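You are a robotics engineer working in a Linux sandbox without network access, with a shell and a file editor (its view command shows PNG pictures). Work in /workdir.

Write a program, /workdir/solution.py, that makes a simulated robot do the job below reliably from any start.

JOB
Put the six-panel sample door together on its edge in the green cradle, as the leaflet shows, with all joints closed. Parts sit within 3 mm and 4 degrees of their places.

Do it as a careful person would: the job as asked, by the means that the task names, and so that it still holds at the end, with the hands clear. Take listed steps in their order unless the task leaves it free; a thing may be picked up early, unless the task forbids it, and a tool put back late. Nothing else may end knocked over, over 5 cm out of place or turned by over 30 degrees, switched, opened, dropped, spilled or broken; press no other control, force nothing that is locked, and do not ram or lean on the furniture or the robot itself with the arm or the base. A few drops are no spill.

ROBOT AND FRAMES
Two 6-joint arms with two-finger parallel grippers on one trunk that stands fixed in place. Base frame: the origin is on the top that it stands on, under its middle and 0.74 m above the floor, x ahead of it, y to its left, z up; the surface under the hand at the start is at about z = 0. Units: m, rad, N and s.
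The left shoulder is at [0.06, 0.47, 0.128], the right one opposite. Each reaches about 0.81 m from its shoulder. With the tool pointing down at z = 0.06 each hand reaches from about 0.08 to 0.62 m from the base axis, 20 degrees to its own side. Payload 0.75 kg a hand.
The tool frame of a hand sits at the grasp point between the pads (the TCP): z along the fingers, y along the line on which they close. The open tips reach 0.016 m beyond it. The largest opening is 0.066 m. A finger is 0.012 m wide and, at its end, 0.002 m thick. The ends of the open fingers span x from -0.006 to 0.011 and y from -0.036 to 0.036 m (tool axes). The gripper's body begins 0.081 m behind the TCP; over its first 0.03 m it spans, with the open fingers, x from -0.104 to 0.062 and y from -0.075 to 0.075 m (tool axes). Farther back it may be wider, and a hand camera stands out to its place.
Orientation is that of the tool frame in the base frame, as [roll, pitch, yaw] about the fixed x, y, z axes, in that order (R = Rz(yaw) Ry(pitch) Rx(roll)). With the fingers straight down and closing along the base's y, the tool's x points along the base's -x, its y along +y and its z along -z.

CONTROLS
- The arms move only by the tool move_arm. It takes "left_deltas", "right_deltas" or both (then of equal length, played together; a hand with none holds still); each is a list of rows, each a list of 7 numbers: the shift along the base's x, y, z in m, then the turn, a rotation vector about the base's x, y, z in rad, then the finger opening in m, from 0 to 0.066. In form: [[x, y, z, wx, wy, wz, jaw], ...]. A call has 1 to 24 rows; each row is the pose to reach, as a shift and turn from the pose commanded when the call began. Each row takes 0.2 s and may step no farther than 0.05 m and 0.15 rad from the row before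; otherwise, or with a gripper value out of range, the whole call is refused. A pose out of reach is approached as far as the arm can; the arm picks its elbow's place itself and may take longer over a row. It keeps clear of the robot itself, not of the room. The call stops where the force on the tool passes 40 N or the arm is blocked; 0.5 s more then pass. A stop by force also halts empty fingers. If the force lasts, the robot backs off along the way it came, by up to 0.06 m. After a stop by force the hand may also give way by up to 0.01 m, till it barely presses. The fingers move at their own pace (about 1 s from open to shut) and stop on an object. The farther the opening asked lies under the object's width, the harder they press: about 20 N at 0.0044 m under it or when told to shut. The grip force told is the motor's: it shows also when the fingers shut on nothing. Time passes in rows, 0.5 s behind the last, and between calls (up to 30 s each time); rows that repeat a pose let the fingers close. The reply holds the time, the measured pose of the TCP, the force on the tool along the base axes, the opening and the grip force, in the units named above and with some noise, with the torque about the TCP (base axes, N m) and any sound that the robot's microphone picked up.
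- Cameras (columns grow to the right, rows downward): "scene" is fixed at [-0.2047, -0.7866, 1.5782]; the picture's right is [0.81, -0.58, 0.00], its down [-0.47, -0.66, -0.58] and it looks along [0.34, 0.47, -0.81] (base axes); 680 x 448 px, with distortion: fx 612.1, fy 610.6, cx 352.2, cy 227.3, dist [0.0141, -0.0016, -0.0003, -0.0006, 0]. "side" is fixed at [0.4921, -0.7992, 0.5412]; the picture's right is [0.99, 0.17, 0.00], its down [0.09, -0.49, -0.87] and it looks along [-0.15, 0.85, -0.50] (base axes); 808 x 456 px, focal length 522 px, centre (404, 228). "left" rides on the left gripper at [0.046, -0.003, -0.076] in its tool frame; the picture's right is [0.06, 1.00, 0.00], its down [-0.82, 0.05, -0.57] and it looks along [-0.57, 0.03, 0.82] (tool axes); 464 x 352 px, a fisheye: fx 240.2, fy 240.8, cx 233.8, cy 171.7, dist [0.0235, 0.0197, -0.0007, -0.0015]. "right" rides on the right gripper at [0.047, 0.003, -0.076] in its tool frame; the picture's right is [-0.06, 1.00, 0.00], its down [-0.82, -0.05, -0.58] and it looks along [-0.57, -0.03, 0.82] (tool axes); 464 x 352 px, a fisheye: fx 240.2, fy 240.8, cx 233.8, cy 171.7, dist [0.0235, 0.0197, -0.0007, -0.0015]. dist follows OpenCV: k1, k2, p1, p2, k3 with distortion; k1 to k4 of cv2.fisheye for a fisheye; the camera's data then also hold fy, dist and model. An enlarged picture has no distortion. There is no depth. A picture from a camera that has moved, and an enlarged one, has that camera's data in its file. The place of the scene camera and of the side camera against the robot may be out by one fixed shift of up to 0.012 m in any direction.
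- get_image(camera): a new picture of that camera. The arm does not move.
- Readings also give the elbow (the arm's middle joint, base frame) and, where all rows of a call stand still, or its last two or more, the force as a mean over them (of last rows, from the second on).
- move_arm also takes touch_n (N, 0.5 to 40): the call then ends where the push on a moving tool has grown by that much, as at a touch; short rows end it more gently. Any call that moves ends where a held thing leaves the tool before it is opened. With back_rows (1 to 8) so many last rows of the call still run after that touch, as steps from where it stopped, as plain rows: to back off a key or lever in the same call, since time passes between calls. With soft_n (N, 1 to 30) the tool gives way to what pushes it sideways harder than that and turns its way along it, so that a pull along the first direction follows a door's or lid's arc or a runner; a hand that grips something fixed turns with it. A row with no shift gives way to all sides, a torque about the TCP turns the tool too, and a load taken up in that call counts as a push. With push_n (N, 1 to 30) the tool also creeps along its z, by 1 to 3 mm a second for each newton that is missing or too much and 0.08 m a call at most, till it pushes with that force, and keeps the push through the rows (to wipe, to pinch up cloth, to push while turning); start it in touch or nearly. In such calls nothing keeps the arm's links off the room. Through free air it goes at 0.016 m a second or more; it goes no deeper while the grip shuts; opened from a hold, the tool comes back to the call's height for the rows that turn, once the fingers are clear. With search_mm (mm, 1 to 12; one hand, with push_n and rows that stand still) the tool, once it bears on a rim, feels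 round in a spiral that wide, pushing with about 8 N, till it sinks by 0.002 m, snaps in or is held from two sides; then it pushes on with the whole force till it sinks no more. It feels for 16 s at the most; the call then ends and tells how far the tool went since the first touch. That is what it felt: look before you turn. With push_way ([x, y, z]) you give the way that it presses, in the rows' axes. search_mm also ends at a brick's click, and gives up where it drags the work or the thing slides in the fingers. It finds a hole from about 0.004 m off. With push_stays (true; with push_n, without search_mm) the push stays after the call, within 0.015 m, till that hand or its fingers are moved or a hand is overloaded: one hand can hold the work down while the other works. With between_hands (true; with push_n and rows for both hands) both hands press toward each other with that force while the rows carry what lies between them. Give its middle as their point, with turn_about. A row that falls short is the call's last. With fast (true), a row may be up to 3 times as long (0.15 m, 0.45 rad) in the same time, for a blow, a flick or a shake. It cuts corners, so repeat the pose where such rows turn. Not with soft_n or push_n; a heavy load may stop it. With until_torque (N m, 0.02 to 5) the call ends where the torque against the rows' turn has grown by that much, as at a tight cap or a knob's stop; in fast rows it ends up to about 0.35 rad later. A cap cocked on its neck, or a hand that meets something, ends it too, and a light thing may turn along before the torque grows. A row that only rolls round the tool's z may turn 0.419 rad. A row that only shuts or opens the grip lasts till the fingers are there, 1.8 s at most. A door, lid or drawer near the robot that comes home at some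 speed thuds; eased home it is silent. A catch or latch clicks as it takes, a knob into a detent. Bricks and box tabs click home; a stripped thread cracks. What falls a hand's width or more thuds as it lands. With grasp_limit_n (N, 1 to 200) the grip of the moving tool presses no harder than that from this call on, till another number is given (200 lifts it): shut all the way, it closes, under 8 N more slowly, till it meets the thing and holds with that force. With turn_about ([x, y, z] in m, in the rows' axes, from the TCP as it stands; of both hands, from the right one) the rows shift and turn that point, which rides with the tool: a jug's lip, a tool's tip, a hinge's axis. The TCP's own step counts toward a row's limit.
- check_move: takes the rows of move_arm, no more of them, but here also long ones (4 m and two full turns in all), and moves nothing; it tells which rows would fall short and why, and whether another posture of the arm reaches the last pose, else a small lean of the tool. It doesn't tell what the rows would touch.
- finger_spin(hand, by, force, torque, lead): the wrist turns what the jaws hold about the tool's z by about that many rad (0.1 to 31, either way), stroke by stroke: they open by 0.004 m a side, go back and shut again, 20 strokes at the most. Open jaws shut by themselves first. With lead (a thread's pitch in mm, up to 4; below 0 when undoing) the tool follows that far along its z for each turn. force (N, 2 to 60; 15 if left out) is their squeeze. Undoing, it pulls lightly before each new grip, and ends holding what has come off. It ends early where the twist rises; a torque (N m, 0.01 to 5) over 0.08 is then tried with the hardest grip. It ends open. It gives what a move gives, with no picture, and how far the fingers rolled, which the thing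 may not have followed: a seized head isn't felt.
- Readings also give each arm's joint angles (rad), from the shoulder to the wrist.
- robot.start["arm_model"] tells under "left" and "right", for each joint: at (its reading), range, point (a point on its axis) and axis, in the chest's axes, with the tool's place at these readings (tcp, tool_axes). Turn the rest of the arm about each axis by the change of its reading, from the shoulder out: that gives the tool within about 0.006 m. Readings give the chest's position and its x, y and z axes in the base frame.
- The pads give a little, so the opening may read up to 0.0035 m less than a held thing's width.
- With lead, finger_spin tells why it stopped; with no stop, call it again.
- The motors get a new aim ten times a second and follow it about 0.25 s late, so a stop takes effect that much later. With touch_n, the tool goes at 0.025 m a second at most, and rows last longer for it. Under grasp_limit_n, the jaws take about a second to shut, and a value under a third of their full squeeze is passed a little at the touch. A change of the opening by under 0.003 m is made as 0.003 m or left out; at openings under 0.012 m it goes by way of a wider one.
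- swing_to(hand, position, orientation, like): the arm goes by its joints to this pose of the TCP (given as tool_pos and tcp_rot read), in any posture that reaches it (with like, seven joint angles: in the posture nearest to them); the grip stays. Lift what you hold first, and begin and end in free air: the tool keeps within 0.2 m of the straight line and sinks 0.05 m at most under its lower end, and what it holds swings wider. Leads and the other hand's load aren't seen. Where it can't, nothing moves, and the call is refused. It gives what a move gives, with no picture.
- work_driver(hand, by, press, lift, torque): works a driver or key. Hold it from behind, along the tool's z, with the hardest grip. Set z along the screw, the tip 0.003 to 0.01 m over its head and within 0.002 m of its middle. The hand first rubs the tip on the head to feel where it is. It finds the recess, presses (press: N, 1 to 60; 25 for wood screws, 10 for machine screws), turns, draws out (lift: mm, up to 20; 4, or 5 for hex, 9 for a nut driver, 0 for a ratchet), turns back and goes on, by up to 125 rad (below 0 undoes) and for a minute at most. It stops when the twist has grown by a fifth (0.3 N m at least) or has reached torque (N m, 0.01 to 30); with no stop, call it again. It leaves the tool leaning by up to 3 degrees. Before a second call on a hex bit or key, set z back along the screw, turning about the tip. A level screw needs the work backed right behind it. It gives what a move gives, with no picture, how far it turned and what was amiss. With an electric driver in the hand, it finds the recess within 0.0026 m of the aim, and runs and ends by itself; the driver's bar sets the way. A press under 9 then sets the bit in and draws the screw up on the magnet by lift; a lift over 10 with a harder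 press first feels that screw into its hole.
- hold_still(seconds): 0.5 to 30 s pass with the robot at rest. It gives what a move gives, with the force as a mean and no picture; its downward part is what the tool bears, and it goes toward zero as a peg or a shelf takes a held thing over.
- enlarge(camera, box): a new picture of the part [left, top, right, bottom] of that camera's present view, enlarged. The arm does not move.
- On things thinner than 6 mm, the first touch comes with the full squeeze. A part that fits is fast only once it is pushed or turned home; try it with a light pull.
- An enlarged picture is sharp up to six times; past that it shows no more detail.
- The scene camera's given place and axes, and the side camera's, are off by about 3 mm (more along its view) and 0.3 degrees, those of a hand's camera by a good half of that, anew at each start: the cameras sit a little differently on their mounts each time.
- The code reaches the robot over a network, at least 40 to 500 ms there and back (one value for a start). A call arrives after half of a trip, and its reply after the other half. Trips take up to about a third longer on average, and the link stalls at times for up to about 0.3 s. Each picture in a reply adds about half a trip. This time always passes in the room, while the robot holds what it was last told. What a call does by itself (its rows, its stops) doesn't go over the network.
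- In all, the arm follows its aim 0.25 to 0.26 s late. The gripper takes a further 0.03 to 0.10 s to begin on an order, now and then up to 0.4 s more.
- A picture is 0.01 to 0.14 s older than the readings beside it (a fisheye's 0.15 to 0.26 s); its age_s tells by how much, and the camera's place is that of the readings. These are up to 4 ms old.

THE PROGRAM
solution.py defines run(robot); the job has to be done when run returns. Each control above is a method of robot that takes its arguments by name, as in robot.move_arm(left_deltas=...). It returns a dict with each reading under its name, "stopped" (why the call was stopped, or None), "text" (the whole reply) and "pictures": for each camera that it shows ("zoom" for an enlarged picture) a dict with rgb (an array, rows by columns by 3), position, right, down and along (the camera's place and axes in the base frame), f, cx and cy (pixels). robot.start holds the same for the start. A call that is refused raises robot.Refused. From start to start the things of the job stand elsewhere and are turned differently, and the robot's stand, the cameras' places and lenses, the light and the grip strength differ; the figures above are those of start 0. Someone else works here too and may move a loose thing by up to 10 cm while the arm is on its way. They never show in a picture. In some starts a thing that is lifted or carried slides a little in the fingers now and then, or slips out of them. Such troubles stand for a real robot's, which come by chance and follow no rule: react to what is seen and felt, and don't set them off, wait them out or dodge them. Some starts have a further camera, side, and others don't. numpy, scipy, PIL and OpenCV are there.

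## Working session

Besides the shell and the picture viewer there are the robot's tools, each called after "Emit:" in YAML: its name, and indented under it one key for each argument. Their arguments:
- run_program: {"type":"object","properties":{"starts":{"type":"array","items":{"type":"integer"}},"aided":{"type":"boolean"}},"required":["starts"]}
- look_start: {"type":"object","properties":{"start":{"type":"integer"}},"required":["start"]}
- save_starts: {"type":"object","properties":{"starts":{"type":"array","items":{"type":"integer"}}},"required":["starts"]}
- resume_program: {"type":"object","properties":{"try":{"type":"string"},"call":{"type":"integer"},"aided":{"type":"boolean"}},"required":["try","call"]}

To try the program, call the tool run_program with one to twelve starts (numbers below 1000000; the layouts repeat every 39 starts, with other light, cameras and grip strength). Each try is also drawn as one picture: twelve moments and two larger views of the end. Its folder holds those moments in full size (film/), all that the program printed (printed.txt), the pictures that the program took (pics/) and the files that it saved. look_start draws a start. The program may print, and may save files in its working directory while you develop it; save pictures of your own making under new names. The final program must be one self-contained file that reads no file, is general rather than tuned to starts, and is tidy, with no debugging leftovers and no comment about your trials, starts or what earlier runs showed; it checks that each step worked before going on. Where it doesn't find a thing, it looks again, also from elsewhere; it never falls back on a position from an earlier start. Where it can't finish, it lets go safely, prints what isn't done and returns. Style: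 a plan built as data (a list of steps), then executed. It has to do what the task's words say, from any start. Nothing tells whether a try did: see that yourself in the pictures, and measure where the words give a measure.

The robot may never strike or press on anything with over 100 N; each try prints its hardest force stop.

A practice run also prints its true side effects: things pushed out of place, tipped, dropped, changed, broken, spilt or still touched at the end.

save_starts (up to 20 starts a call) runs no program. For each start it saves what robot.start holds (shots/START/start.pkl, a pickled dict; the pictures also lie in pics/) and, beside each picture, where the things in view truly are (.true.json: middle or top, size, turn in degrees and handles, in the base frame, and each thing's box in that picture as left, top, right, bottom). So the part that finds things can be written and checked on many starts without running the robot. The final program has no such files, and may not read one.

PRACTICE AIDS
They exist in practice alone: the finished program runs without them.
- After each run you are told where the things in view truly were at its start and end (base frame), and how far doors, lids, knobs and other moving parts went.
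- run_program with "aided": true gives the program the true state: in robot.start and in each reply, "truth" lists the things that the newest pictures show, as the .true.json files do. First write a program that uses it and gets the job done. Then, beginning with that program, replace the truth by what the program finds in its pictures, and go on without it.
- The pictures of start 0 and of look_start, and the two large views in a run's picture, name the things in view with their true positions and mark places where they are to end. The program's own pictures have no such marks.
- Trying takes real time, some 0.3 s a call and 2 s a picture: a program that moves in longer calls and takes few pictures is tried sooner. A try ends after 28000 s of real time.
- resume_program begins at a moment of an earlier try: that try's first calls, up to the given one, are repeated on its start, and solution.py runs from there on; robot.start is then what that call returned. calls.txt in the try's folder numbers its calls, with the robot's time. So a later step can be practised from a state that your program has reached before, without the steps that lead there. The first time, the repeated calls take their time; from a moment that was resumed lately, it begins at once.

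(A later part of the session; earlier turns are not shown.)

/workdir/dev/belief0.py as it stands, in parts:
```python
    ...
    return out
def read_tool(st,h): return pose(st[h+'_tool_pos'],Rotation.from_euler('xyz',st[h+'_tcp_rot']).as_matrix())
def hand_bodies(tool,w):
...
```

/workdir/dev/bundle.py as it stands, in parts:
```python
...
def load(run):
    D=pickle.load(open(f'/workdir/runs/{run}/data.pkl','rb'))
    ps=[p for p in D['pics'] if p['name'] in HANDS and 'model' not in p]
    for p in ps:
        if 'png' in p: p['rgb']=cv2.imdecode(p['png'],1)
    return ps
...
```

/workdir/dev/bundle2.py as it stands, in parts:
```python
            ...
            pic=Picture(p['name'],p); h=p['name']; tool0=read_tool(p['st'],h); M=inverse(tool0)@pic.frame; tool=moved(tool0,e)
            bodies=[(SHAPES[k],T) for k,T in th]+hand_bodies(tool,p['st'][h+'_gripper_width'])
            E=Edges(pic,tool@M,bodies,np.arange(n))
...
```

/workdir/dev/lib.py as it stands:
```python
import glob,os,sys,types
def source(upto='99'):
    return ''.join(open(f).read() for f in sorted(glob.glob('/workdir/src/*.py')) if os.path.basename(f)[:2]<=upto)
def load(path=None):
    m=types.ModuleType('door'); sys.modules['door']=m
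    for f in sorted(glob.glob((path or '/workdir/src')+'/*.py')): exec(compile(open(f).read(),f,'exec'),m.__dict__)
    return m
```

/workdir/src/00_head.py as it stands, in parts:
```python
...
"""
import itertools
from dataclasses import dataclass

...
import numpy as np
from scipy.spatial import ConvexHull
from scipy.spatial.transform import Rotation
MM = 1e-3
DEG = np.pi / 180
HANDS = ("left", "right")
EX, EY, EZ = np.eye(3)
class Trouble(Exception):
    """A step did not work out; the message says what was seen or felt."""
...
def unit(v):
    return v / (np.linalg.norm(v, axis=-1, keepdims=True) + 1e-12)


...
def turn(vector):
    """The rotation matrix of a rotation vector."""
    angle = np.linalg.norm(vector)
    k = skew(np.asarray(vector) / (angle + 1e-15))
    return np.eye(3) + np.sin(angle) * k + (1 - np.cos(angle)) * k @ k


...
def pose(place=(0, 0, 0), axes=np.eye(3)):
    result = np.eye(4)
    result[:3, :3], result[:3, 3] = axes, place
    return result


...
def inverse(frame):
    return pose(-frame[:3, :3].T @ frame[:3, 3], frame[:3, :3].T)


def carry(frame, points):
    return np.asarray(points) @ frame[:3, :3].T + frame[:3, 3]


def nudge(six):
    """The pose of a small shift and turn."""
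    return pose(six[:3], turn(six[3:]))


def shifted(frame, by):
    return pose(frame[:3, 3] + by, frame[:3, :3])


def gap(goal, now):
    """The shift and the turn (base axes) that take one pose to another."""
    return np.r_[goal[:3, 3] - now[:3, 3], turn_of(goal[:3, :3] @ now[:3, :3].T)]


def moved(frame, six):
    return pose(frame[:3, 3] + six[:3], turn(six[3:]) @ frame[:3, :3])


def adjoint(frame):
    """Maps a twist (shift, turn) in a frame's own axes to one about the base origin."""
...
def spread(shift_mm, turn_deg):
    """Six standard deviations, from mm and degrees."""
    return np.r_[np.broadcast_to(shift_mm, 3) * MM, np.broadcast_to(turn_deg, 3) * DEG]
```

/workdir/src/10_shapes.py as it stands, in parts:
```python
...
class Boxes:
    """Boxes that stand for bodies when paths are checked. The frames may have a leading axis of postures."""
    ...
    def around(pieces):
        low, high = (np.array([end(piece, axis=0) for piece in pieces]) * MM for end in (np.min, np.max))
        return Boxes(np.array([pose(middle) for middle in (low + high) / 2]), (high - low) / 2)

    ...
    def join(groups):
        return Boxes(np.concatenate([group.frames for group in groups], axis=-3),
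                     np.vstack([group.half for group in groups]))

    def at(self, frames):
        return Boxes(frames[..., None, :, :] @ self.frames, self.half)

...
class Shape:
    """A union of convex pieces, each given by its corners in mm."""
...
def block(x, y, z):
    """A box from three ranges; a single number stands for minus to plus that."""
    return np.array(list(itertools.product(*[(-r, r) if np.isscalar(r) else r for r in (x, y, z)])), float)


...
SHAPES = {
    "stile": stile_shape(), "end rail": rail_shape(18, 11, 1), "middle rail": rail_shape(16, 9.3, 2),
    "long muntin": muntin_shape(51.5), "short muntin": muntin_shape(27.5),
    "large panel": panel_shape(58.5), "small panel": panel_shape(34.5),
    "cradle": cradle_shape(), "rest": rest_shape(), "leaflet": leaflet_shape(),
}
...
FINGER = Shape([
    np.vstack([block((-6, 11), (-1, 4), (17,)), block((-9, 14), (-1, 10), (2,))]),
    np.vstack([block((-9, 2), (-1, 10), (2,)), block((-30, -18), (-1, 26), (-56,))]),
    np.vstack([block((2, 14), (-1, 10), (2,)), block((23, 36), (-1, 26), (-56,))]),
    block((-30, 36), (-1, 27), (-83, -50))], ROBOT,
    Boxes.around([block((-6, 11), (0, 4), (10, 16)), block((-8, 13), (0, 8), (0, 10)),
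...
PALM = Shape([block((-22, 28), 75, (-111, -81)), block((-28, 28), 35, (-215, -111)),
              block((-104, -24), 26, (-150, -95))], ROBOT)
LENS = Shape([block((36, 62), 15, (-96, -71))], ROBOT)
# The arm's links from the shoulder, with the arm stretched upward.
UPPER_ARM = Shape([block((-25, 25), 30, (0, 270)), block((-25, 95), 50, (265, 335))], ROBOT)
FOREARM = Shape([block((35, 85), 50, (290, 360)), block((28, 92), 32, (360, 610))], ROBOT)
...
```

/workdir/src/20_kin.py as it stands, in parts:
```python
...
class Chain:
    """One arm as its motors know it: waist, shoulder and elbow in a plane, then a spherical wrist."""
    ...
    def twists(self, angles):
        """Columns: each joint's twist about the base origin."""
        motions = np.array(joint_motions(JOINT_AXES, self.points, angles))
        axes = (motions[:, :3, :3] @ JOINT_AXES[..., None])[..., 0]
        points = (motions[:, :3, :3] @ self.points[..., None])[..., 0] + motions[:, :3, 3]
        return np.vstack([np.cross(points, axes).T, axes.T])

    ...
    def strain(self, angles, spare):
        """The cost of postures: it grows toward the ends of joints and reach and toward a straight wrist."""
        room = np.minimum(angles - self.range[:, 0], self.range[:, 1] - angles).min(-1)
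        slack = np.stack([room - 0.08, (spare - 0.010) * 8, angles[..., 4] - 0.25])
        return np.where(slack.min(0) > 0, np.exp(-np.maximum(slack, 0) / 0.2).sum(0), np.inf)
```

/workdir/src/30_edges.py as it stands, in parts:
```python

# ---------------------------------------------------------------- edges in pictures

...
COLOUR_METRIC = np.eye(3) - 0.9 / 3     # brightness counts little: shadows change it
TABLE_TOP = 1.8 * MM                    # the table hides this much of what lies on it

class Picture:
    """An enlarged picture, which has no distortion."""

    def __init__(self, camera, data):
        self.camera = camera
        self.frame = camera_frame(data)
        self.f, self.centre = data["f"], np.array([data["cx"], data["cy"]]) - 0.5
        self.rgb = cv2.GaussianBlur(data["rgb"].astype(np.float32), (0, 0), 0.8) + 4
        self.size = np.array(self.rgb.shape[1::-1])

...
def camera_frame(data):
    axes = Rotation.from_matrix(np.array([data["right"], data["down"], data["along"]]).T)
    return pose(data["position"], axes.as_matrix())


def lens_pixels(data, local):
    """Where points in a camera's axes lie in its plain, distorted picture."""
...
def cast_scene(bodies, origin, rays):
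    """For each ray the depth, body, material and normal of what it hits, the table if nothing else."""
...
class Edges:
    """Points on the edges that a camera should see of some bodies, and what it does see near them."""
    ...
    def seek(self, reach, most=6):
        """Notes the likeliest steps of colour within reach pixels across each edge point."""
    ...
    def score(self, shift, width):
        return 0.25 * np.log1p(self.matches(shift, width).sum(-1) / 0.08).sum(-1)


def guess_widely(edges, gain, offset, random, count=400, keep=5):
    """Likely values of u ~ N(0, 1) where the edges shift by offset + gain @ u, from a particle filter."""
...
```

View /tmp/m.png

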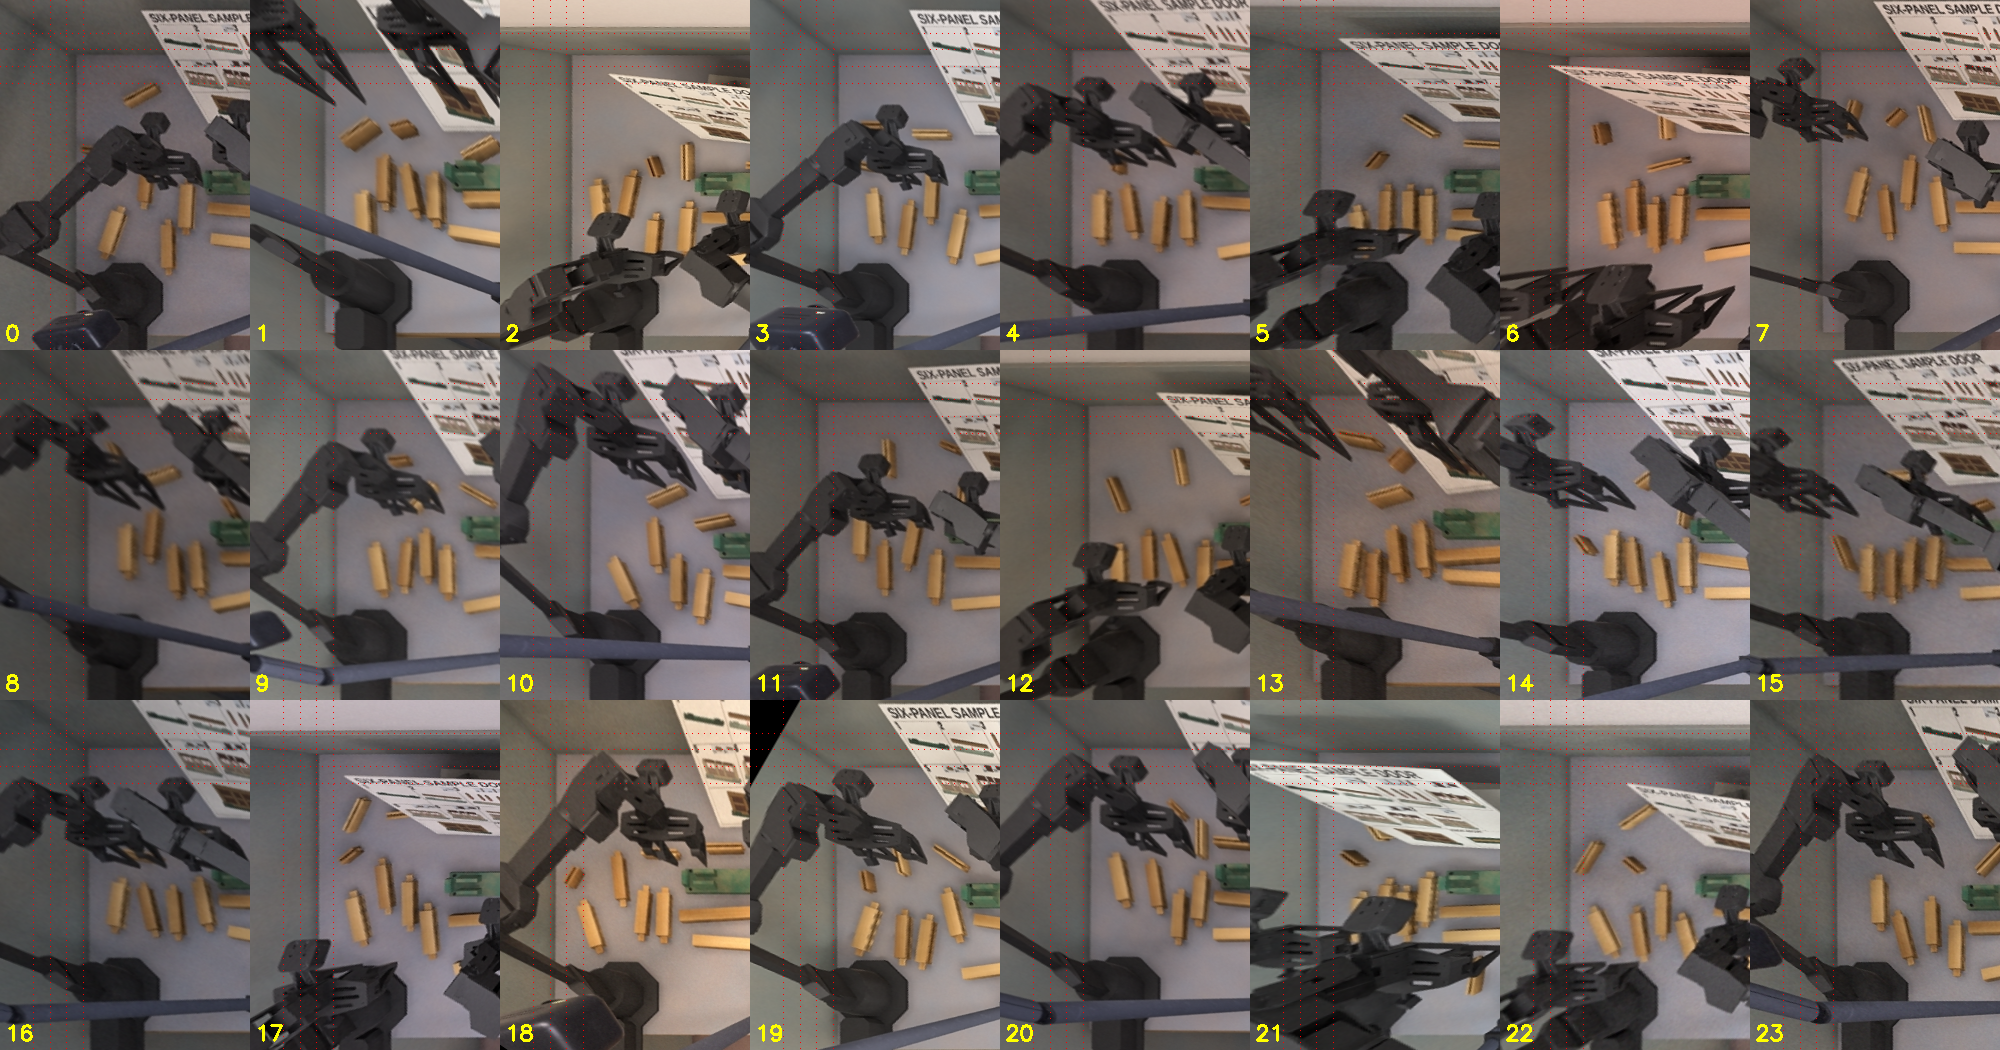

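```bash
cd /workdir && python3 - <<'EOF'
import re
s=open('src/10_shapes.py').read()
i=s.index('FOOT = ')
s=s[:i]+'''FOOT = Boxes.around([block(110, 110, (-128, -116)), block((-190, 75), 75, (-116, -50)), block(45, 55, (-50, 25))])
STAND = Boxes.around([block(2000, 2000, (-200, 0)), block((-200, 45), 50, (0, 700))])      # table and camera post
WALLS = Boxes.around([block((0, 200), 2000, (0, 1000)), block(2000, (0, 200), (0, 1000))])  # about their corner


def finger_frames(opening):
    return pose([0, opening / 2, 0]), pose([0, -opening / 2, 0], np.diag([1.0, -1.0, 1.0]))


def hand_boxes(opening):
    return Boxes.join([PALM.boxes, LENS.boxes] + [FINGER.boxes.at(frame) for frame in finger_frames(opening)])
'''
open('src/10_shapes.py','w').write(s)
EOF
cat > src/40_belief.py <<'EOF'


# ---------------------------------------------------------------- what is believed

class Thing:
    """Its frame is in the base frame or, while a hand holds it, in that hand's tool frame."""

    def __init__(self, kind, frame, rows):
        self.kind, self.shape, self.frame, self.rows = kind, SHAPES[kind], frame, rows
        self.holder = None
        self.place = None       # its place in the door, once it is there
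        self.support = 1.0      # the share of its edges that the last good view of it showed


class Belief:
    """A Kalman filter over the errors of both arms and the poses of all things.

    An arm has 24 errors: of its joints, its foot, its camera's mount, and a wobble of the tool that
    is forgotten as the arm moves on. A thing's error is a small shift and turn in its own axes.
    """
    OFFSETS, FOOT, WOBBLE, MOUNT = range(4)
    PRIOR = np.array([np.array([1.5, 0.8, 0.8, 3.5, 2.0, 1.5]) * DEG, spread(4, 0.4),
                      spread(0.6, 0.15), spread(2, 0.2)])

    def __init__(self, start):
        self.chain = {hand: Chain(start, hand) for hand in HANDS}
        self.errors = np.zeros((len(HANDS), 4, 6))
        self.cov = np.diag(np.tile(self.PRIOR.ravel(), len(HANDS)) ** 2)
        self.things, self.angles, self.opening = [], {}, {}
        self.random = np.random.default_rng(0)
        self.mount = {hand: inverse(read_tool(start, hand)) @ camera_frame(start["pictures"][hand]) for hand in HANDS}
        for hand in HANDS:
            self.angles[hand] = self.chain[hand].solve(read_tool(start, hand))[0]
            self.opening[hand] = start[hand + "_gripper_width"]

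    # -- the arms

    @staticmethod
    def rows(hand, group):
        first = 24 * HANDS.index(hand) + 6 * group
        return slice(first, first + 6)

    def error(self, hand, group):
        return self.errors[HANDS.index(hand), group]

    def foot(self, hand):
        shoulder = pose(self.chain[hand].shoulder)
        return shoulder @ nudge(self.error(hand, self.FOOT)) @ inverse(shoulder)

    def links(self, hand, angles=None):
        """Where the upper arm, the forearm and the tool truly are at these readings."""
        angles = self.angles[hand] if angles is None else angles
        upper, fore, tool = self.chain[hand].links(angles + self.error(hand, self.OFFSETS))
        foot = self.foot(hand)
        return foot @ upper, foot @ fore, foot @ tool @ nudge(self.error(hand, self.WOBBLE))

    def tool(self, hand, angles=None):
        return self.links(hand, angles)[2]

    def lens(self, hand):
        return self.mount[hand] @ nudge(self.error(hand, self.MOUNT))

    def camera(self, hand):
        return self.tool(hand) @ self.lens(hand)

    def solve(self, hand, tools):
        """The readings at which the tool truly has these poses, and the strain of those postures."""
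        chain = self.chain[hand]
        angles, spare = chain.solve(inverse(self.foot(hand)) @ tools @ inverse(nudge(self.error(hand, self.WOBBLE))))
        angles = angles - self.error(hand, self.OFFSETS)
        return angles, chain.strain(angles, spare)

    def tool_gain(self, hand):
        """The tool's twist about the base origin for each error."""
        chain, gain = self.chain[hand], np.zeros((6, len(self.cov)))
        gain[:, self.rows(hand, self.OFFSETS)] = chain.twists(self.angles[hand] + self.error(hand, self.OFFSETS))
        gain[:, self.rows(hand, self.FOOT)] = adjoint(pose(chain.shoulder))
        gain[:, self.rows(hand, self.WOBBLE)] = adjoint(self.tool(hand))
        return gain

    def camera_gain(self, hand):
        gain = self.tool_gain(hand)
        gain[:, self.rows(hand, self.MOUNT)] = adjoint(self.camera(hand))
        return gain

    def note_tool(self, hand, read):
        """Takes in a new reading of the tool's pose."""
        angles = self.chain[hand].solve(read)[0]
        kept = np.exp(-np.linalg.norm(angles - self.angles[hand]) / 0.6)
        rows = self.rows(hand, self.WOBBLE)
        self.error(hand, self.WOBBLE)[:] *= kept
        self.cov[rows] *= kept
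        self.cov[:, rows] *= kept
        self.loosen(rows, self.PRIOR[self.WOBBLE] * np.sqrt(1 - kept ** 2))
        self.angles[hand] = angles

    def robot_bodies(self, hand, own_view):
        upper, fore, tool = self.links(hand)
        fingers = [(FINGER, tool @ frame) for frame in finger_frames(self.opening[hand])]
        return fingers + [(PALM, tool), (UPPER_ARM, upper), (FOREARM, fore)] + ([] if own_view else [(LENS, tool)])

    # -- the things

    def add(self, kind, frame, doubt):
        thing = Thing(kind, frame, slice(len(self.cov), len(self.cov) + 6))
        self.cov = np.pad(self.cov, (0, 6))
        self.things.append(thing)
        self.loosen_thing(thing, doubt)
        return thing

    def remove(self, thing):
        self.cov = np.delete(np.delete(self.cov, thing.rows, 0), thing.rows, 1)
        self.things.remove(thing)
        for index, other in enumerate(self.things):
            first = self.errors.size + 6 * index
            other.rows = slice(first, first + 6)

    def frame(self, thing):
        return self.tool(thing.holder) @ thing.frame if thing.holder else thing.frame

    def gain(self, thing):
        gain = self.tool_gain(thing.holder) if thing.holder else np.zeros((6, len(self.cov)))
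        gain[:, thing.rows] = adjoint(self.frame(thing))
        return gain

    def held_by(self, hand):
        return next((thing for thing in self.things if thing.holder == hand), None)

    def hand_to(self, thing, holder):
        """From now on the thing goes with this hand, or stays where it is if there is none."""
        frame, gain = self.frame(thing), self.gain(thing)
        change = np.eye(len(self.cov))
        change[thing.rows] = adjoint(inverse(frame)) @ (gain - self.tool_gain(holder) if holder else gain)
        self.cov = change @ self.cov @ change.T
        thing.holder, thing.frame = holder, inverse(self.tool(holder)) @ frame if holder else frame

    def loosen(self, rows, doubt):
        self.cov[rows, rows] += np.diag(doubt ** 2)

    def loosen_thing(self, thing, doubt, about=None):
        """The thing may have moved by this much in the axes of a frame: the base's at its middle, if none is given."""
        frame = self.frame(thing)
        gain = adjoint(inverse(frame) @ (pose(frame[:3, 3]) if about is None else about)) * doubt
        self.cov[thing.rows, thing.rows] += gain @ gain.T

    def apply(self, change):
        self.errors = self.errors + change[:self.errors.size].reshape(self.errors.shape)
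        for thing in self.things:
            thing.frame = thing.frame @ nudge(change[thing.rows])

    def measure(self, gain, miss, doubt):
        """Takes in that gain @ errors = miss, to within doubt."""
        kalman = self.cov @ gain.T @ np.linalg.inv(gain @ self.cov @ gain.T + np.diag(doubt ** 2))
        self.apply(kalman @ miss)
        self.cov = self.cov - kalman @ gain @ self.cov

    def fix(self, thing, frame, doubt, on=None):
        """Takes in that a thing has this pose, to within doubt in that pose's axes, and moves with another."""
        gain = adjoint(inverse(frame)) @ (self.gain(thing) - (0 if on is None else on))
        self.measure(gain, -gap(inverse(frame) @ self.frame(thing), np.eye(4)), doubt)

    def copy(self):
        twin = copy.copy(self)
        twin.errors, twin.cov, twin.things = self.errors.copy(), self.cov.copy(), list(map(copy.copy, self.things))
        twin.angles, twin.opening = dict(self.angles), dict(self.opening)
        return twin

    # -- pictures

    def bodies(self, viewer):
        robot = [body for hand in HANDS for body in self.robot_bodies(hand, hand == viewer)]
        return [(thing.shape, self.frame(thing)) for thing in self.things] + robot

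    def edges(self, picture, root, wanted):
        """The edges that a picture should show, and by how many pixels each error in root's columns shifts them."""
        edges = Edges(picture, self.camera(picture.hand), self.bodies(picture.hand), wanted)
        gain, eye = np.zeros((len(edges.body), root.shape[1])), self.camera_gain(picture.hand)
        for index in np.unique(edges.body):
            chosen = edges.body == index
            gain[chosen] = edges.rows[chosen] @ ((self.gain(self.things[index]) - eye) @ root)
        return edges, gain

    def fit(self, picture, wanted):
        """The errors that fit a picture best, their covariance, the fit's score and each thing's support."""
        root = np.linalg.cholesky(self.cov + 1e-13 * np.eye(len(self.cov)))
        u, left_out = np.zeros(len(root)), []
        for attempt in range(3):
            trial = self.copy()
            trial.apply(root @ u)
            edges, gain = trial.edges(picture, root, wanted)
            if len(gain) < 8:
                return None
            offset, doubt, before = -gain @ u, np.linalg.norm(gain, axis=1), gain @ u
            edges.seek(np.clip(3 * doubt, 6, 110 if attempt == 0 else 12))
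            starts = [u]
            if attempt == 0 and np.percentile(doubt / edges.blur, 90) > 2:
                sizes, ways = np.linalg.eigh(gain.T @ gain)
                ways = ways[:, sizes > 1]
                starts += list(guess_widely(edges, gain @ ways, offset, self.random) @ ways.T)
            use = ~np.isin(edges.body, left_out)
            fits = [settle(edges, gain, offset, start, (4, 3, 2, 1.5, 1.5), use) for start in starts]
            scores = [edges.score(offset + gain @ fit[0], 1.5 * edges.blur) - 0.5 * fit[0] @ fit[0] for fit in fits]
            u, information, matched = fits[int(np.argmax(scores))]
            support = {index: matched[chosen].mean() for index in np.unique(edges.body)
                       if (chosen := edges.mixed & (edges.body == index)).sum() >= 10}
            poor = [index for index, share in support.items() if share < 0.35]
            if poor == left_out and np.abs(gain @ u - before).max() < 3:
                break
            left_out = poor
        return Fit(root @ u, root @ np.linalg.solve(information, root.T), max(scores), support, edges, matched)

    def see(self, picture):
        """Takes in a picture. Gives the support of each thing that it should show well."""
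        fit = self.fit(picture, range(len(self.things))) if self.things else None
        if fit is None:
            return {}
        if max(fit.support.values(), default=0) > 0.45:
            self.apply(fit.change)
            self.cov = fit.cov
        for index, share in fit.support.items():
            self.things[index].support = share
        return {self.things[index]: share for index, share in fit.support.items()}


@dataclass
class Fit:
    change: np.ndarray
    cov: np.ndarray
    score: float
    support: dict
    edges: Edges
    matched: np.ndarray


def read_tool(reply, hand):
    return pose(reply[hand + "_tool_pos"], Rotation.from_euler("xyz", reply[hand + "_tcp_rot"]).as_matrix())
EOF
python3 - <<'EOF'
s=open('/workdir/src/30_edges.py').read()
s=s.replace('''    def __init__(self, camera, data):
        self.camera = camera
''','''    def __init__(self, hand, data):
        self.hand = hand
''').replace("TABLE_TOP = 1.8 * MM ","TABLE_TOP = 1.6 * MM ")
open('/workdir/src/30_edges.py','w').write(s)
s=open('/workdir/src/00_head.py').read()
s=s.replace("import itertools\n","import copy\nimport itertools\n")
open('/workdir/src/00_head.py','w').write(s)
EOF
cat > src/50_arm.py <<'EOF'


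# ---------------------------------------------------------------- moving an arm

PLAY = np.array([4.6, 9.4, 7.1, 3.5, 1.9, 4.6]) * 1e-3      # friction stops a joint this far short of its aim
STIFFNESS = np.array([43, 265, 227, 10.4, 37, 10.4])        # N m per rad
WIDE = 0.066
WHOLE_VIEW = (72, 10, 392, 260)


class Arm:
    """Moves one arm by its readings, making up for sag and friction, and takes its camera's pictures."""

    def __init__(self, robot, belief, hand):
        self.robot, self.belief, self.hand, self.chain = robot, belief, hand, belief.chain[hand]
        self.command = self.chain.tool(self.angles)
        self.way = np.zeros(6)          # the way in which each joint was last driven
        self.load = np.zeros(6)         # how far each joint is aimed beyond its place in order to press
        self.jaw = WIDE
        self.fisheye = {key: value for key, value in robot.start["pictures"][hand].items() if key != "rgb"}

    @property
    def angles(self):
        return self.belief.angles[self.hand]

    @property
    def tool(self):
        return self.belief.tool(self.hand)

    @property
    def opening(self):
        return self.belief.opening[self.hand]

    def send(self, aims, **options):
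        """Plays rows of commanded tool poses. Tells why the robot stopped, if it did."""
        for first in range(0, len(aims), 24):
            rows = [[*map(float, gap(aim, self.command)), float(self.jaw)] for aim in aims[first:first + 24]]
            reply = self.robot.move_arm(**{self.hand + "_deltas": rows}, **options)
            self.command = aims[first + len(rows) - 1]
            self.belief.note_tool(self.hand, read_tool(reply, self.hand))
            self.belief.opening[self.hand] = reply[self.hand + "_gripper_width"]
            if reply["stopped"]:
                self.command, self.way, self.load = read_tool(reply, self.hand), np.zeros(6), np.zeros(6)
                return reply["stopped"]
        return None

    def follow(self, path, pace=1.0, force=None, **options):
        """Drives the readings through these joint angles, ending with the tool pressing with a force."""
        aim, here = self.chain.solve(self.command)[0], self.angles
        sag = aim - here - self.way * PLAY - self.load
        self.load = np.zeros(6) if force is None else self.pressing(path[-1], *force)
        aims = [aim]
        for index, angles in enumerate(path, 1):
            self.way = np.where(np.abs(angles - here) > 0.4e-3, np.sign(angles - here), self.way)
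            aim, here = angles + sag + self.way * PLAY + self.load, angles
            aims.append(aim)
        return self.send(self.chain.tool(self.paced(np.array(aims), pace)), **options)

    def pressing(self, angles, point, force):
        wrench = np.r_[force, np.cross(point, force)]
        return self.chain.twists(angles + self.belief.error(self.hand, Belief.OFFSETS)).T @ wrench / STIFFNESS

    def paced(self, aims, pace):
        """Rows along a path of joint angles, with a gentle start and end."""
        fine = np.vstack([np.linspace(a, b, 6)[1:] for a, b in zip(aims, aims[1:])] + [aims[-1:]])
        fine = np.vstack([aims[:1], fine])
        tools = self.chain.tool(fine)
        turns = Rotation.from_matrix(tools[1:, :3, :3] @ tools[:-1, :3, :3].transpose(0, 2, 1)).magnitude()
        steps = np.max([np.linalg.norm(np.diff(tools[:, :3, 3], axis=0), axis=1) / 0.042, turns / 0.135,
                        np.abs(np.diff(fine, axis=0)).max(1) / 0.18], axis=0)
        along = np.r_[0, np.cumsum(steps / pace + 1e-9)]
        count = int(np.ceil(along[-1] + 0.6))
        speed = np.ones(count)
        speed[[0, -1]] = 0.7
        marks = np.r_[np.cumsum(speed) / speed.sum(), 1] * along[-1]
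        return np.array([np.interp(marks, along, column) for column in fine.T]).T

    def line(self, goal):
        """The readings along a straight line to a true pose of the tool."""
        start = self.tool
        way = gap(goal, start)
        count = 1 + int(max(np.linalg.norm(way[:3]) / 0.008, np.linalg.norm(way[3:]) / 0.05))
        return self.belief.solve(self.hand, np.array([moved(start, way * (i + 1) / count) for i in range(count)]))[0]

    def slide(self, goal, pace=0.4, **options):
        return self.follow(self.line(goal), pace, **options)

    def miss(self, goal, points=np.zeros((1, 3))):
        """How far any of these points in the tool's axes is from where the goal would put it."""
        return np.linalg.norm(carry(goal, points) - carry(self.tool, points), axis=1).max()

    def settle(self, goal, points, within, tries=5):
        for _ in range(tries):
            if self.miss(goal, points) < within:
                return True
            self.slide(goal)
        return self.miss(goal, points) < within

    def set_jaw(self, opening):
        self.jaw = float(np.clip(opening, 0, WIDE))
        return self.send([self.command])

    def picture(self, points=None):
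        """A picture of the whole view, or enlarged on some points in the base frame."""
        box = WHOLE_VIEW
        if points is not None:
            pixels = lens_pixels(self.fisheye, carry(inverse(self.belief.camera(self.hand)), points))
            middle = np.clip((pixels.min(0) + pixels.max(0)) / 2, 40, [424, 312])
            half = np.clip(np.ptp(pixels, axis=0).max() / 2 + 8, 38, 150)
            box = np.clip(np.r_[middle - half, middle + half], 0, [464, 352] * 2)
        data = self.robot.enlarge(camera=self.hand, box=[int(edge) for edge in box])["pictures"]["zoom"]
        return Picture(self.hand, data)
EOF
python3 - <<'EOF'
import sys,pickle; sys.path.insert(0,'/workdir/dev'); import lib; lib.load()
from door import *
np.set_printoptions(linewidth=200,suppress=True,precision=5)
D=pickle.load(open('/workdir/runs/007_start1/data.pkl','rb'))
B=Belief(D['start'])
for p in D['pics'][:200:14]:
    h=p['name']
    if h in HANDS:
        M=inverse(read_tool(p['st'],h))@camera_frame(p); print(h,p['box'],p['f'],p['cx'],p['cy'],p['rgb'].shape if 'rgb' in p else '',gap(M,B.mount[h])/spread(1,1),p['position'],p['along'])
print({k:v for k,v in D['start']['pictures']['left'].items() if k!='rgb'})
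EOF
```

```text
left [np.float64(199.06122407929968), np.float64(132.70781861656994), np.float64(282.02269054719716), np.float64(215.18389378487635)] 1315.6 193.4 218.6 (464, 464, 3) [ 0.07297  0.07581 -0.23157  0.05655  0.04995 -0.06071] [0.4164 0.3608 0.1639] [ 0.0903  0.027  -0.9955]
left [np.float64(213.3501899077828), np.float64(73.58977360343833), np.float64(349.4055690521676), np.float64(217.0902800193907)] 695.7 73.6 321.2 (464, 464, 3) [-0.47951  0.32522  0.06358  0.11206 -0.03872 -0.02594] [0.489  0.4802 0.0957] [ 0.2324 -0.8269 -0.5121]
right [np.float64(153.56845486208948), np.float64(101.07627351899683), np.float64(312.18910710380754), np.float64(256.7377884693418)] 654.4 234.3 209.1 (464, 464, 3) [-0.05786 -0.83103  0.03379 -0.09508  0.03985 -0.03833] [ 0.4026 -0.2279  0.1978] [ 0.0979  0.1502 -0.9838]
{'position': array([0.3053, 0.2242, 0.2967]), 'right': array([-0.0566,  0.9983,  0.0149]), 'down': array([0.826 , 0.0385, 0.5623]), 'along': array([ 0.5607,  0.0441, -0.8269]), 'f': 240.2, 'cx': 233.8, 'cy': 171.7, 'fy': 240.8, 'dist': array([ 0.0235,  0.0197, -0.0007, -0.0015]), 'model': 'fisheye', 'age_s': 0.17}
```

```bash
cd /workdir && python3 - <<'EOF'
s=open('/workdir/src/20_kin.py').read()
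old=s[s.index('        room = np.minimum(angles - self.range'):]
new='''        room = np.minimum(angles - self.range[:, 0], self.range[:, 1] - angles).min(-1)
        bend, roll = angles[..., 4], angles[..., 5]
        housing = 0.104 * np.maximum(-np.cos(roll), 0) + 0.026 * np.abs(np.sin(roll))   # stands out toward the forearm
        slack = np.stack([room - 0.08, (spare - 0.010) * 8, bend - 0.25,
                          np.pi / 2 + np.arctan2(0.05, housing) - np.arcsin(0.035 / np.hypot(0.05, housing)) - bend])
        return np.where(slack.min(0) > 0, np.exp(-np.maximum(slack, 0) / 0.2).sum(0), np.inf)
'''
open('/workdir/src/20_kin.py','w').write(s.replace(old,new))
s=open('/workdir/src/10_shapes.py').read()
s=s.replace("UPPER_ARM = Shape([block((-25, 25), 30, (0, 270))","UPPER_ARM = Shape([block((-25, 25), 25, (110, 270))")
open('/workdir/src/10_shapes.py','w').write(s)
s=open('/workdir/src/50_arm.py').read()
s=s.replace('''        return Picture(self.hand, data)
''','''        picture = Picture(self.hand, data)
        self.belief.note_tool(self.hand, picture.frame @ inverse(self.belief.mount[self.hand]))
        return picture
''')
open('/workdir/src/50_arm.py','w').write(s)
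s=open('/workdir/src/40_belief.py').read()
s=s.replace('''        self.random = np.random''','''        self.corner = np.array([0.74, 0.58, 0])     # of the walls; the nearest it can be, until it is seen
        self.random = np.random''')
open('/workdir/src/40_belief.py','w').write(s)
EOF
cat > src/60_space.py <<'EOF'


# ---------------------------------------------------------------- free space, routes and viewpoints

def other(hand):
    return HANDS[1 - HANDS.index(hand)]


class Space:
    """What one arm has to keep clear of."""

    def __init__(self, belief, hand, without=(), also=(), other_arm=True):
        self.belief, self.hand = belief, hand
        groups = [STAND, WALLS.at(pose(belief.corner)), *also]
        groups += [FOOT.at(pose(chain.shoulder)) for chain in belief.chain.values()]
        groups += [thing.shape.boxes.at(belief.frame(thing)) for thing in belief.things
                   if thing not in without and thing.holder != hand and (other_arm or not thing.holder)]
        if other_arm:
            groups.append(self.body(other(hand), belief.angles[other(hand)], belief.opening[other(hand)]))
        self.boxes = Boxes.join(groups)

    def body(self, hand, angles, opening, load=None):
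        """An arm's boxes at some readings; the load's boxes are given in the tool's axes."""
        upper, fore, tool = self.belief.links(hand, angles)
        gripper = hand_boxes(opening) if load is None else Boxes.join([hand_boxes(opening), load])
        return Boxes.join([UPPER_ARM.boxes.at(upper), FOREARM.boxes.at(fore), gripper.at(tool)])

    def clearance(self, angles, opening, load=None):
        return self.body(self.hand, angles, opening, load).clearance(self.boxes)

    def present(self, angles):
        """The clearance with the jaws and the load as they are now."""
        held = self.belief.held_by(self.hand)
        return self.clearance(angles, self.belief.opening[self.hand], held and held.shape.boxes.at(held.frame))

    def stopovers(self, ends):
        """Postures that a route may lead through: above its ends, drawn back from them, and at random."""
        belief, random = self.belief, self.belief.random
        inward = belief.chain[self.hand].shoulder * [1, 1, 0]
        tools = [shifted(tool, up * EZ + back * unit(inward - tool[:3, 3] * [1, 1, 0]) - out * tool[:3, 2])
                 for tool in belief.tool(self.hand, ends)
                 for up, back, out in itertools.product((0, 0.05, 0.11, 0.19), (0, 0.1), (0, 0.06))][1:]
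        angles, strain = belief.solve(self.hand, np.array(tools))
        share = random.random((120, 6))
        scattered = share * ends[0] + (1 - share) * ends[1] + random.normal(0, 0.3, (120, 6)) - [0, 0.2, 0, 0, 0, 0]
        angles = np.vstack([angles[np.isfinite(strain)], scattered])
        return angles[np.isfinite(belief.solve(self.hand, belief.tool(self.hand, angles))[1]) & (angles[:, 4] > 0.25)]

    def route(self, goal, margin=0.025):
        """Corners of a free way through joint space, from a road map whose edges are checked as needed."""
        ends = np.array([self.belief.angles[self.hand], goal])
        allowed = self.present(ends) - 1.5 * MM
        nodes = self.stopovers(ends)
        nodes = np.vstack([ends, nodes[self.present(nodes) > np.minimum(margin, allowed.max() + 0.01)]])
        lengths = np.linalg.norm((nodes[:, None] - nodes) * [1, 1, 1, 0.5, 0.6, 0.4], axis=2) + 0.2
        checked = set()
        for _ in range(400):
            far, before = dijkstra(lengths, indices=0, return_predecessors=True)
            if not np.isfinite(far[1]):
                break
            way = [1]
            while way[0]:
                way.insert(0, before[way[0]])
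            for a, b in set(zip(way, way[1:])) - checked:
                path = np.linspace(nodes[a], nodes[b], 3 + int(np.abs(nodes[a] - nodes[b]).max() / 0.035))
                need = (allowed + 0.04 * np.linalg.norm(path[:, None] - ends, axis=2)).min(1)
                if (self.present(path) < np.minimum(margin, need)).any():
                    lengths[a, b] = lengths[b, a] = np.inf
                    break
                checked.add((a, b))
            else:
                return nodes[way[1:]]
        if margin > 0.015:
            return self.route(goal, 0.012)
        raise Trouble(f"the {self.hand} arm has no free way")

    def viewpoints(self, points, way, within=25, far=(0.17, 0.30)):
        """Postures, the best first, in which the camera sees these points, looking about this way."""
        belief, random, count = self.belief, self.belief.random, 1500
        aside = random.normal(0, within * DEG, (count, 3))
        along = unit(unit(np.asarray(way, float)) + aside)
        distance = random.uniform(*far, count)
        side = unit(np.cross(along, random.normal(size=(count, 3))))
        tools = np.tile(np.eye(4), (count, 1, 1))
        tools[:, :3, :3] = np.stack([np.cross(side, along), side, along], axis=2) @ turn(12 * DEG * EY)
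        lens = belief.lens(self.hand)[:3, 3]
        eyes = points.mean(0) - distance[:, None] * along
        tools[:, :3, 3] = eyes - tools[:, :3, :3] @ lens
        angles, cost = belief.solve(self.hand, tools)
        cost += 0.5 * (aside ** 2).sum(1) / (within * DEG) ** 2 + 10 * distance
        cost += 0.4 * np.linalg.norm(angles - belief.angles[self.hand], axis=1)
        best = np.argsort(cost)[:min(200, np.isfinite(cost).sum())]
        best = best[self.present(angles[best]) > 0.028][:25] if len(best) else best
        bodies = [(thing.shape, belief.frame(thing)) for thing in belief.things]
        bodies += belief.robot_bodies(other(self.hand), False)
        for index in best:
            depth = cast_scene(bodies, eyes[index], points - eyes[index])[0]
            cost[index] += 6 * np.mean((1 - depth) * distance[index] > 0.025)
        return angles[best[np.argsort(cost[best])]]
EOF
sed -i 's/^from scipy.spatial import ConvexHull/from scipy.sparse.csgraph import dijkstra\nfrom scipy.spatial import ConvexHull/' src/00_head.py
cat > solution.py <<'EOF'
import os; os.environ['OMP_NUM_THREADS']='1'; os.environ['OPENBLAS_NUM_THREADS']='1'
import sys; sys.path.insert(0,'/workdir/dev')
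import lib,pickle,time
lib.load(); from door import *
np.set_printoptions(linewidth=200,suppress=True,precision=1)
VIEWS={'left':[((.40,.05,0),(.5,-.6,-1)),((.36,.10,0),(-.25,-.25,-1)),((.17,.2,0),(-.35,-.3,-1)),((.32,.36,0),(-.3,.35,-1)),((.30,.45,0),(.1,.5,-1)),((.55,.45,0),(.6,.3,-1)),((.53,.17,0),(.6,0,-1)),((.35,.3,0),(0,-.6,-1))],
 'right':[((.40,-.0,0),(.5,.6,-1)),((.33,-.08,0),(-.3,.25,-1)),((.27,-.33,0),(-.3,-.1,-1)),((.5,-.3,0),(.6,-.1,-1)),((.53,-.1,0),(.5,.1,-1)),((.4,-.28,0),(0,.6,-1))]}
def run(robot):
    t0=time.time(); B=Belief(robot.start); arms={h:Arm(robot,B,h) for h in HANDS}; pics=[]
    UNKNOWN=Boxes.around([block((100,800),600,(0,80)),block((460,800),400,(0,130)),block((520,800),400,(0,270))])
    def travel(h,q):
        cs=Space(B,h,also=[UNKNOWN]).route(q); last=B.angles[h]; path=[]
        for c in cs: path+=list(np.linspace(last,c,12)[1:]); last=c
        st=arms[h].follow(path); print(h,len(cs),st,(B.angles[h]-q)*1e3)
    def park(h):
        T=pose([.25,.33 if h=='left' else -.33,.24],np.diag([-1.,1,-1])); travel(h,B.solve(h,T)[0])
    park('right')
    for h in HANDS:
        for P,way in VIEWS[h]:
            qs=Space(B,h,also=[UNKNOWN]).viewpoints(np.array([P]),way,8,(.28,.36))
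            if not len(qs): print('none',P); continue
            travel(h,qs[0]); p=arms[h].picture(); pics.append((p,dict(B.angles),dict(B.opening)))
        park(h)
    # fine positioning test
    a=arms['left']; rng=np.random.default_rng(0); G0=a.tool
    for i in range(6):
        G=moved(G0,rng.normal(size=6)*spread(6,1)); out=[]
        for k in range(4): a.slide(G); out.append(a.miss(G)*1e3)
        print(np.array(out),gap(G,a.tool)/spread(1,.1))
    for p,_,_ in pics: p.rgb=np.clip(p.rgb,0,255).astype(np.uint8)
    st={k:v for k,v in robot.start.items()}
    pickle.dump((st,pics),open('survey.pkl','wb')); print('real',time.time()-t0)
EOF
cat > dev/fake.py <<'EOF'
# a stand-in robot without physics, for catching slips of the pen
import sys,pickle; sys.path.insert(0,'/workdir/dev')
import numpy as np
from scipy.spatial.transform import Rotation as Ro
class Fake:
    class Refused(Exception): pass
    def __init__(s,n):
        s.start=pickle.load(open(f'/workdir/shots/{n}/start.pkl','rb')); s.st=dict(s.start); s.M={}
        for h in('left','right'):
            c=s.start['pictures'][h]; R=Ro.from_euler('xyz',s.st[h+'_tcp_rot']).as_matrix(); s.M[h]=(R.T@(c['position']-s.st[h+'_tool_pos']),R.T@np.array([c['right'],c['down'],c['along']]).T)
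    def move_arm(s,**k):
        for h in('left','right'):
            rows=k.get(h+'_deltas')
            if rows:
                a=np.vstack([np.zeros(7),rows]); assert np.linalg.norm(np.diff(a[:,:3],axis=0),axis=1).max()<=.05
                r=Ro.from_rotvec(a[:,3:6]); assert (r[1:]*r[:-1].inv()).magnitude().max()<=.15
                s.st[h+'_tool_pos']=np.array(s.st[h+'_tool_pos'])+rows[-1][:3]; s.st[h+'_tcp_rot']=(r[-1]*Ro.from_euler('xyz',s.st[h+'_tcp_rot'])).as_euler('xyz'); s.st[h+'_gripper_width']=rows[-1][6]
        return dict(s.st)
    def enlarge(s,camera,box):
        h=camera; R=Ro.from_euler('xyz',s.st[h+'_tcp_rot']).as_matrix(); A=R@s.M[h][1]
        return dict(pictures=dict(zoom=dict(rgb=np.full((464,464,3),128,np.uint8),position=s.st[h+'_tool_pos']+R@s.M[h][0],right=A[:,0],down=A[:,1],along=A[:,2],f=250,cx=232,cy=270)))
EOF
mkdir -p /tmp/w && cd /tmp/w && python3 -c "
import sys; sys.path[:0]=['/workdir','/workdir/dev']
import solution,fake; solution.run(fake.Fake(0))"
```

```text
right 1 None [-4.6 -9.4  7.1 -0.  -1.9 -4.6]
left 1 None [ 4.6 -9.4  7.1 -3.5 -1.9  4.6]
left 1 None [ -0.   18.8 -14.2   7.    3.8   0. ]
left 1 None [ -9.2 -18.8  14.2  -7.    0.   -9.2]
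left 1 None [  9.2  18.8 -14.2   7.    0.    9.2]
left 1 None [ -9.2 -18.8  14.2  -0.   -3.8  -9.2]
left 1 None [  9.2  18.8 -14.2   0.    0.   -0. ]
left 2 None [-9.2  0.  -0.  -0.   3.8  0. ]
left 2 None [  9.2 -18.8  14.2  -7.    0.    9.2]
left 1 None [-9.2  0.  -0.   7.   0.  -9.2]
right 1 None [  9.2  18.8 -14.2  -3.5  -0.   -0. ]
right 1 None [-9.2  0.  -0.   7.   3.8  9.2]
right 1 None [ -0.  -18.8  14.2  -7.    0.   -9.2]
right 1 None [ 9.2  0.  -0.  -0.  -3.8  0. ]
right 1 None [ -0.   18.8 -14.2   7.    3.8  -0. ]
right 2 None [-9.2  0.  14.2 -0.   0.   9.2]
right 1 None [  9.2 -18.8 -14.2  -7.    0.   -9.2]
[5. 5. 5. 5.] [ 2.1 -1.6  4.3 -4.9 -6.5 -0. ]
[1.1 1.1 1.1 1.1] [ 1.1  0.2  0.  -4.5  0.4 -0.1]
[0. 0. 0. 0.] [ 0.  0. -0.  0.  0. -0.]
[5.2 5.2 5.2 5.2] [ 5.  -1.1 -0.1  1.7  2.3  0. ]
[5.6 5.5 5.6 5.5] [ 4.9 -2.6 -0.1 -2.9  2.7 -0.1]
[4.8 4.7 4.8 4.7] [ 3.7 -2.9 -0.1  1.6  2.1 -0. ]
real 0.5041210651397705
```

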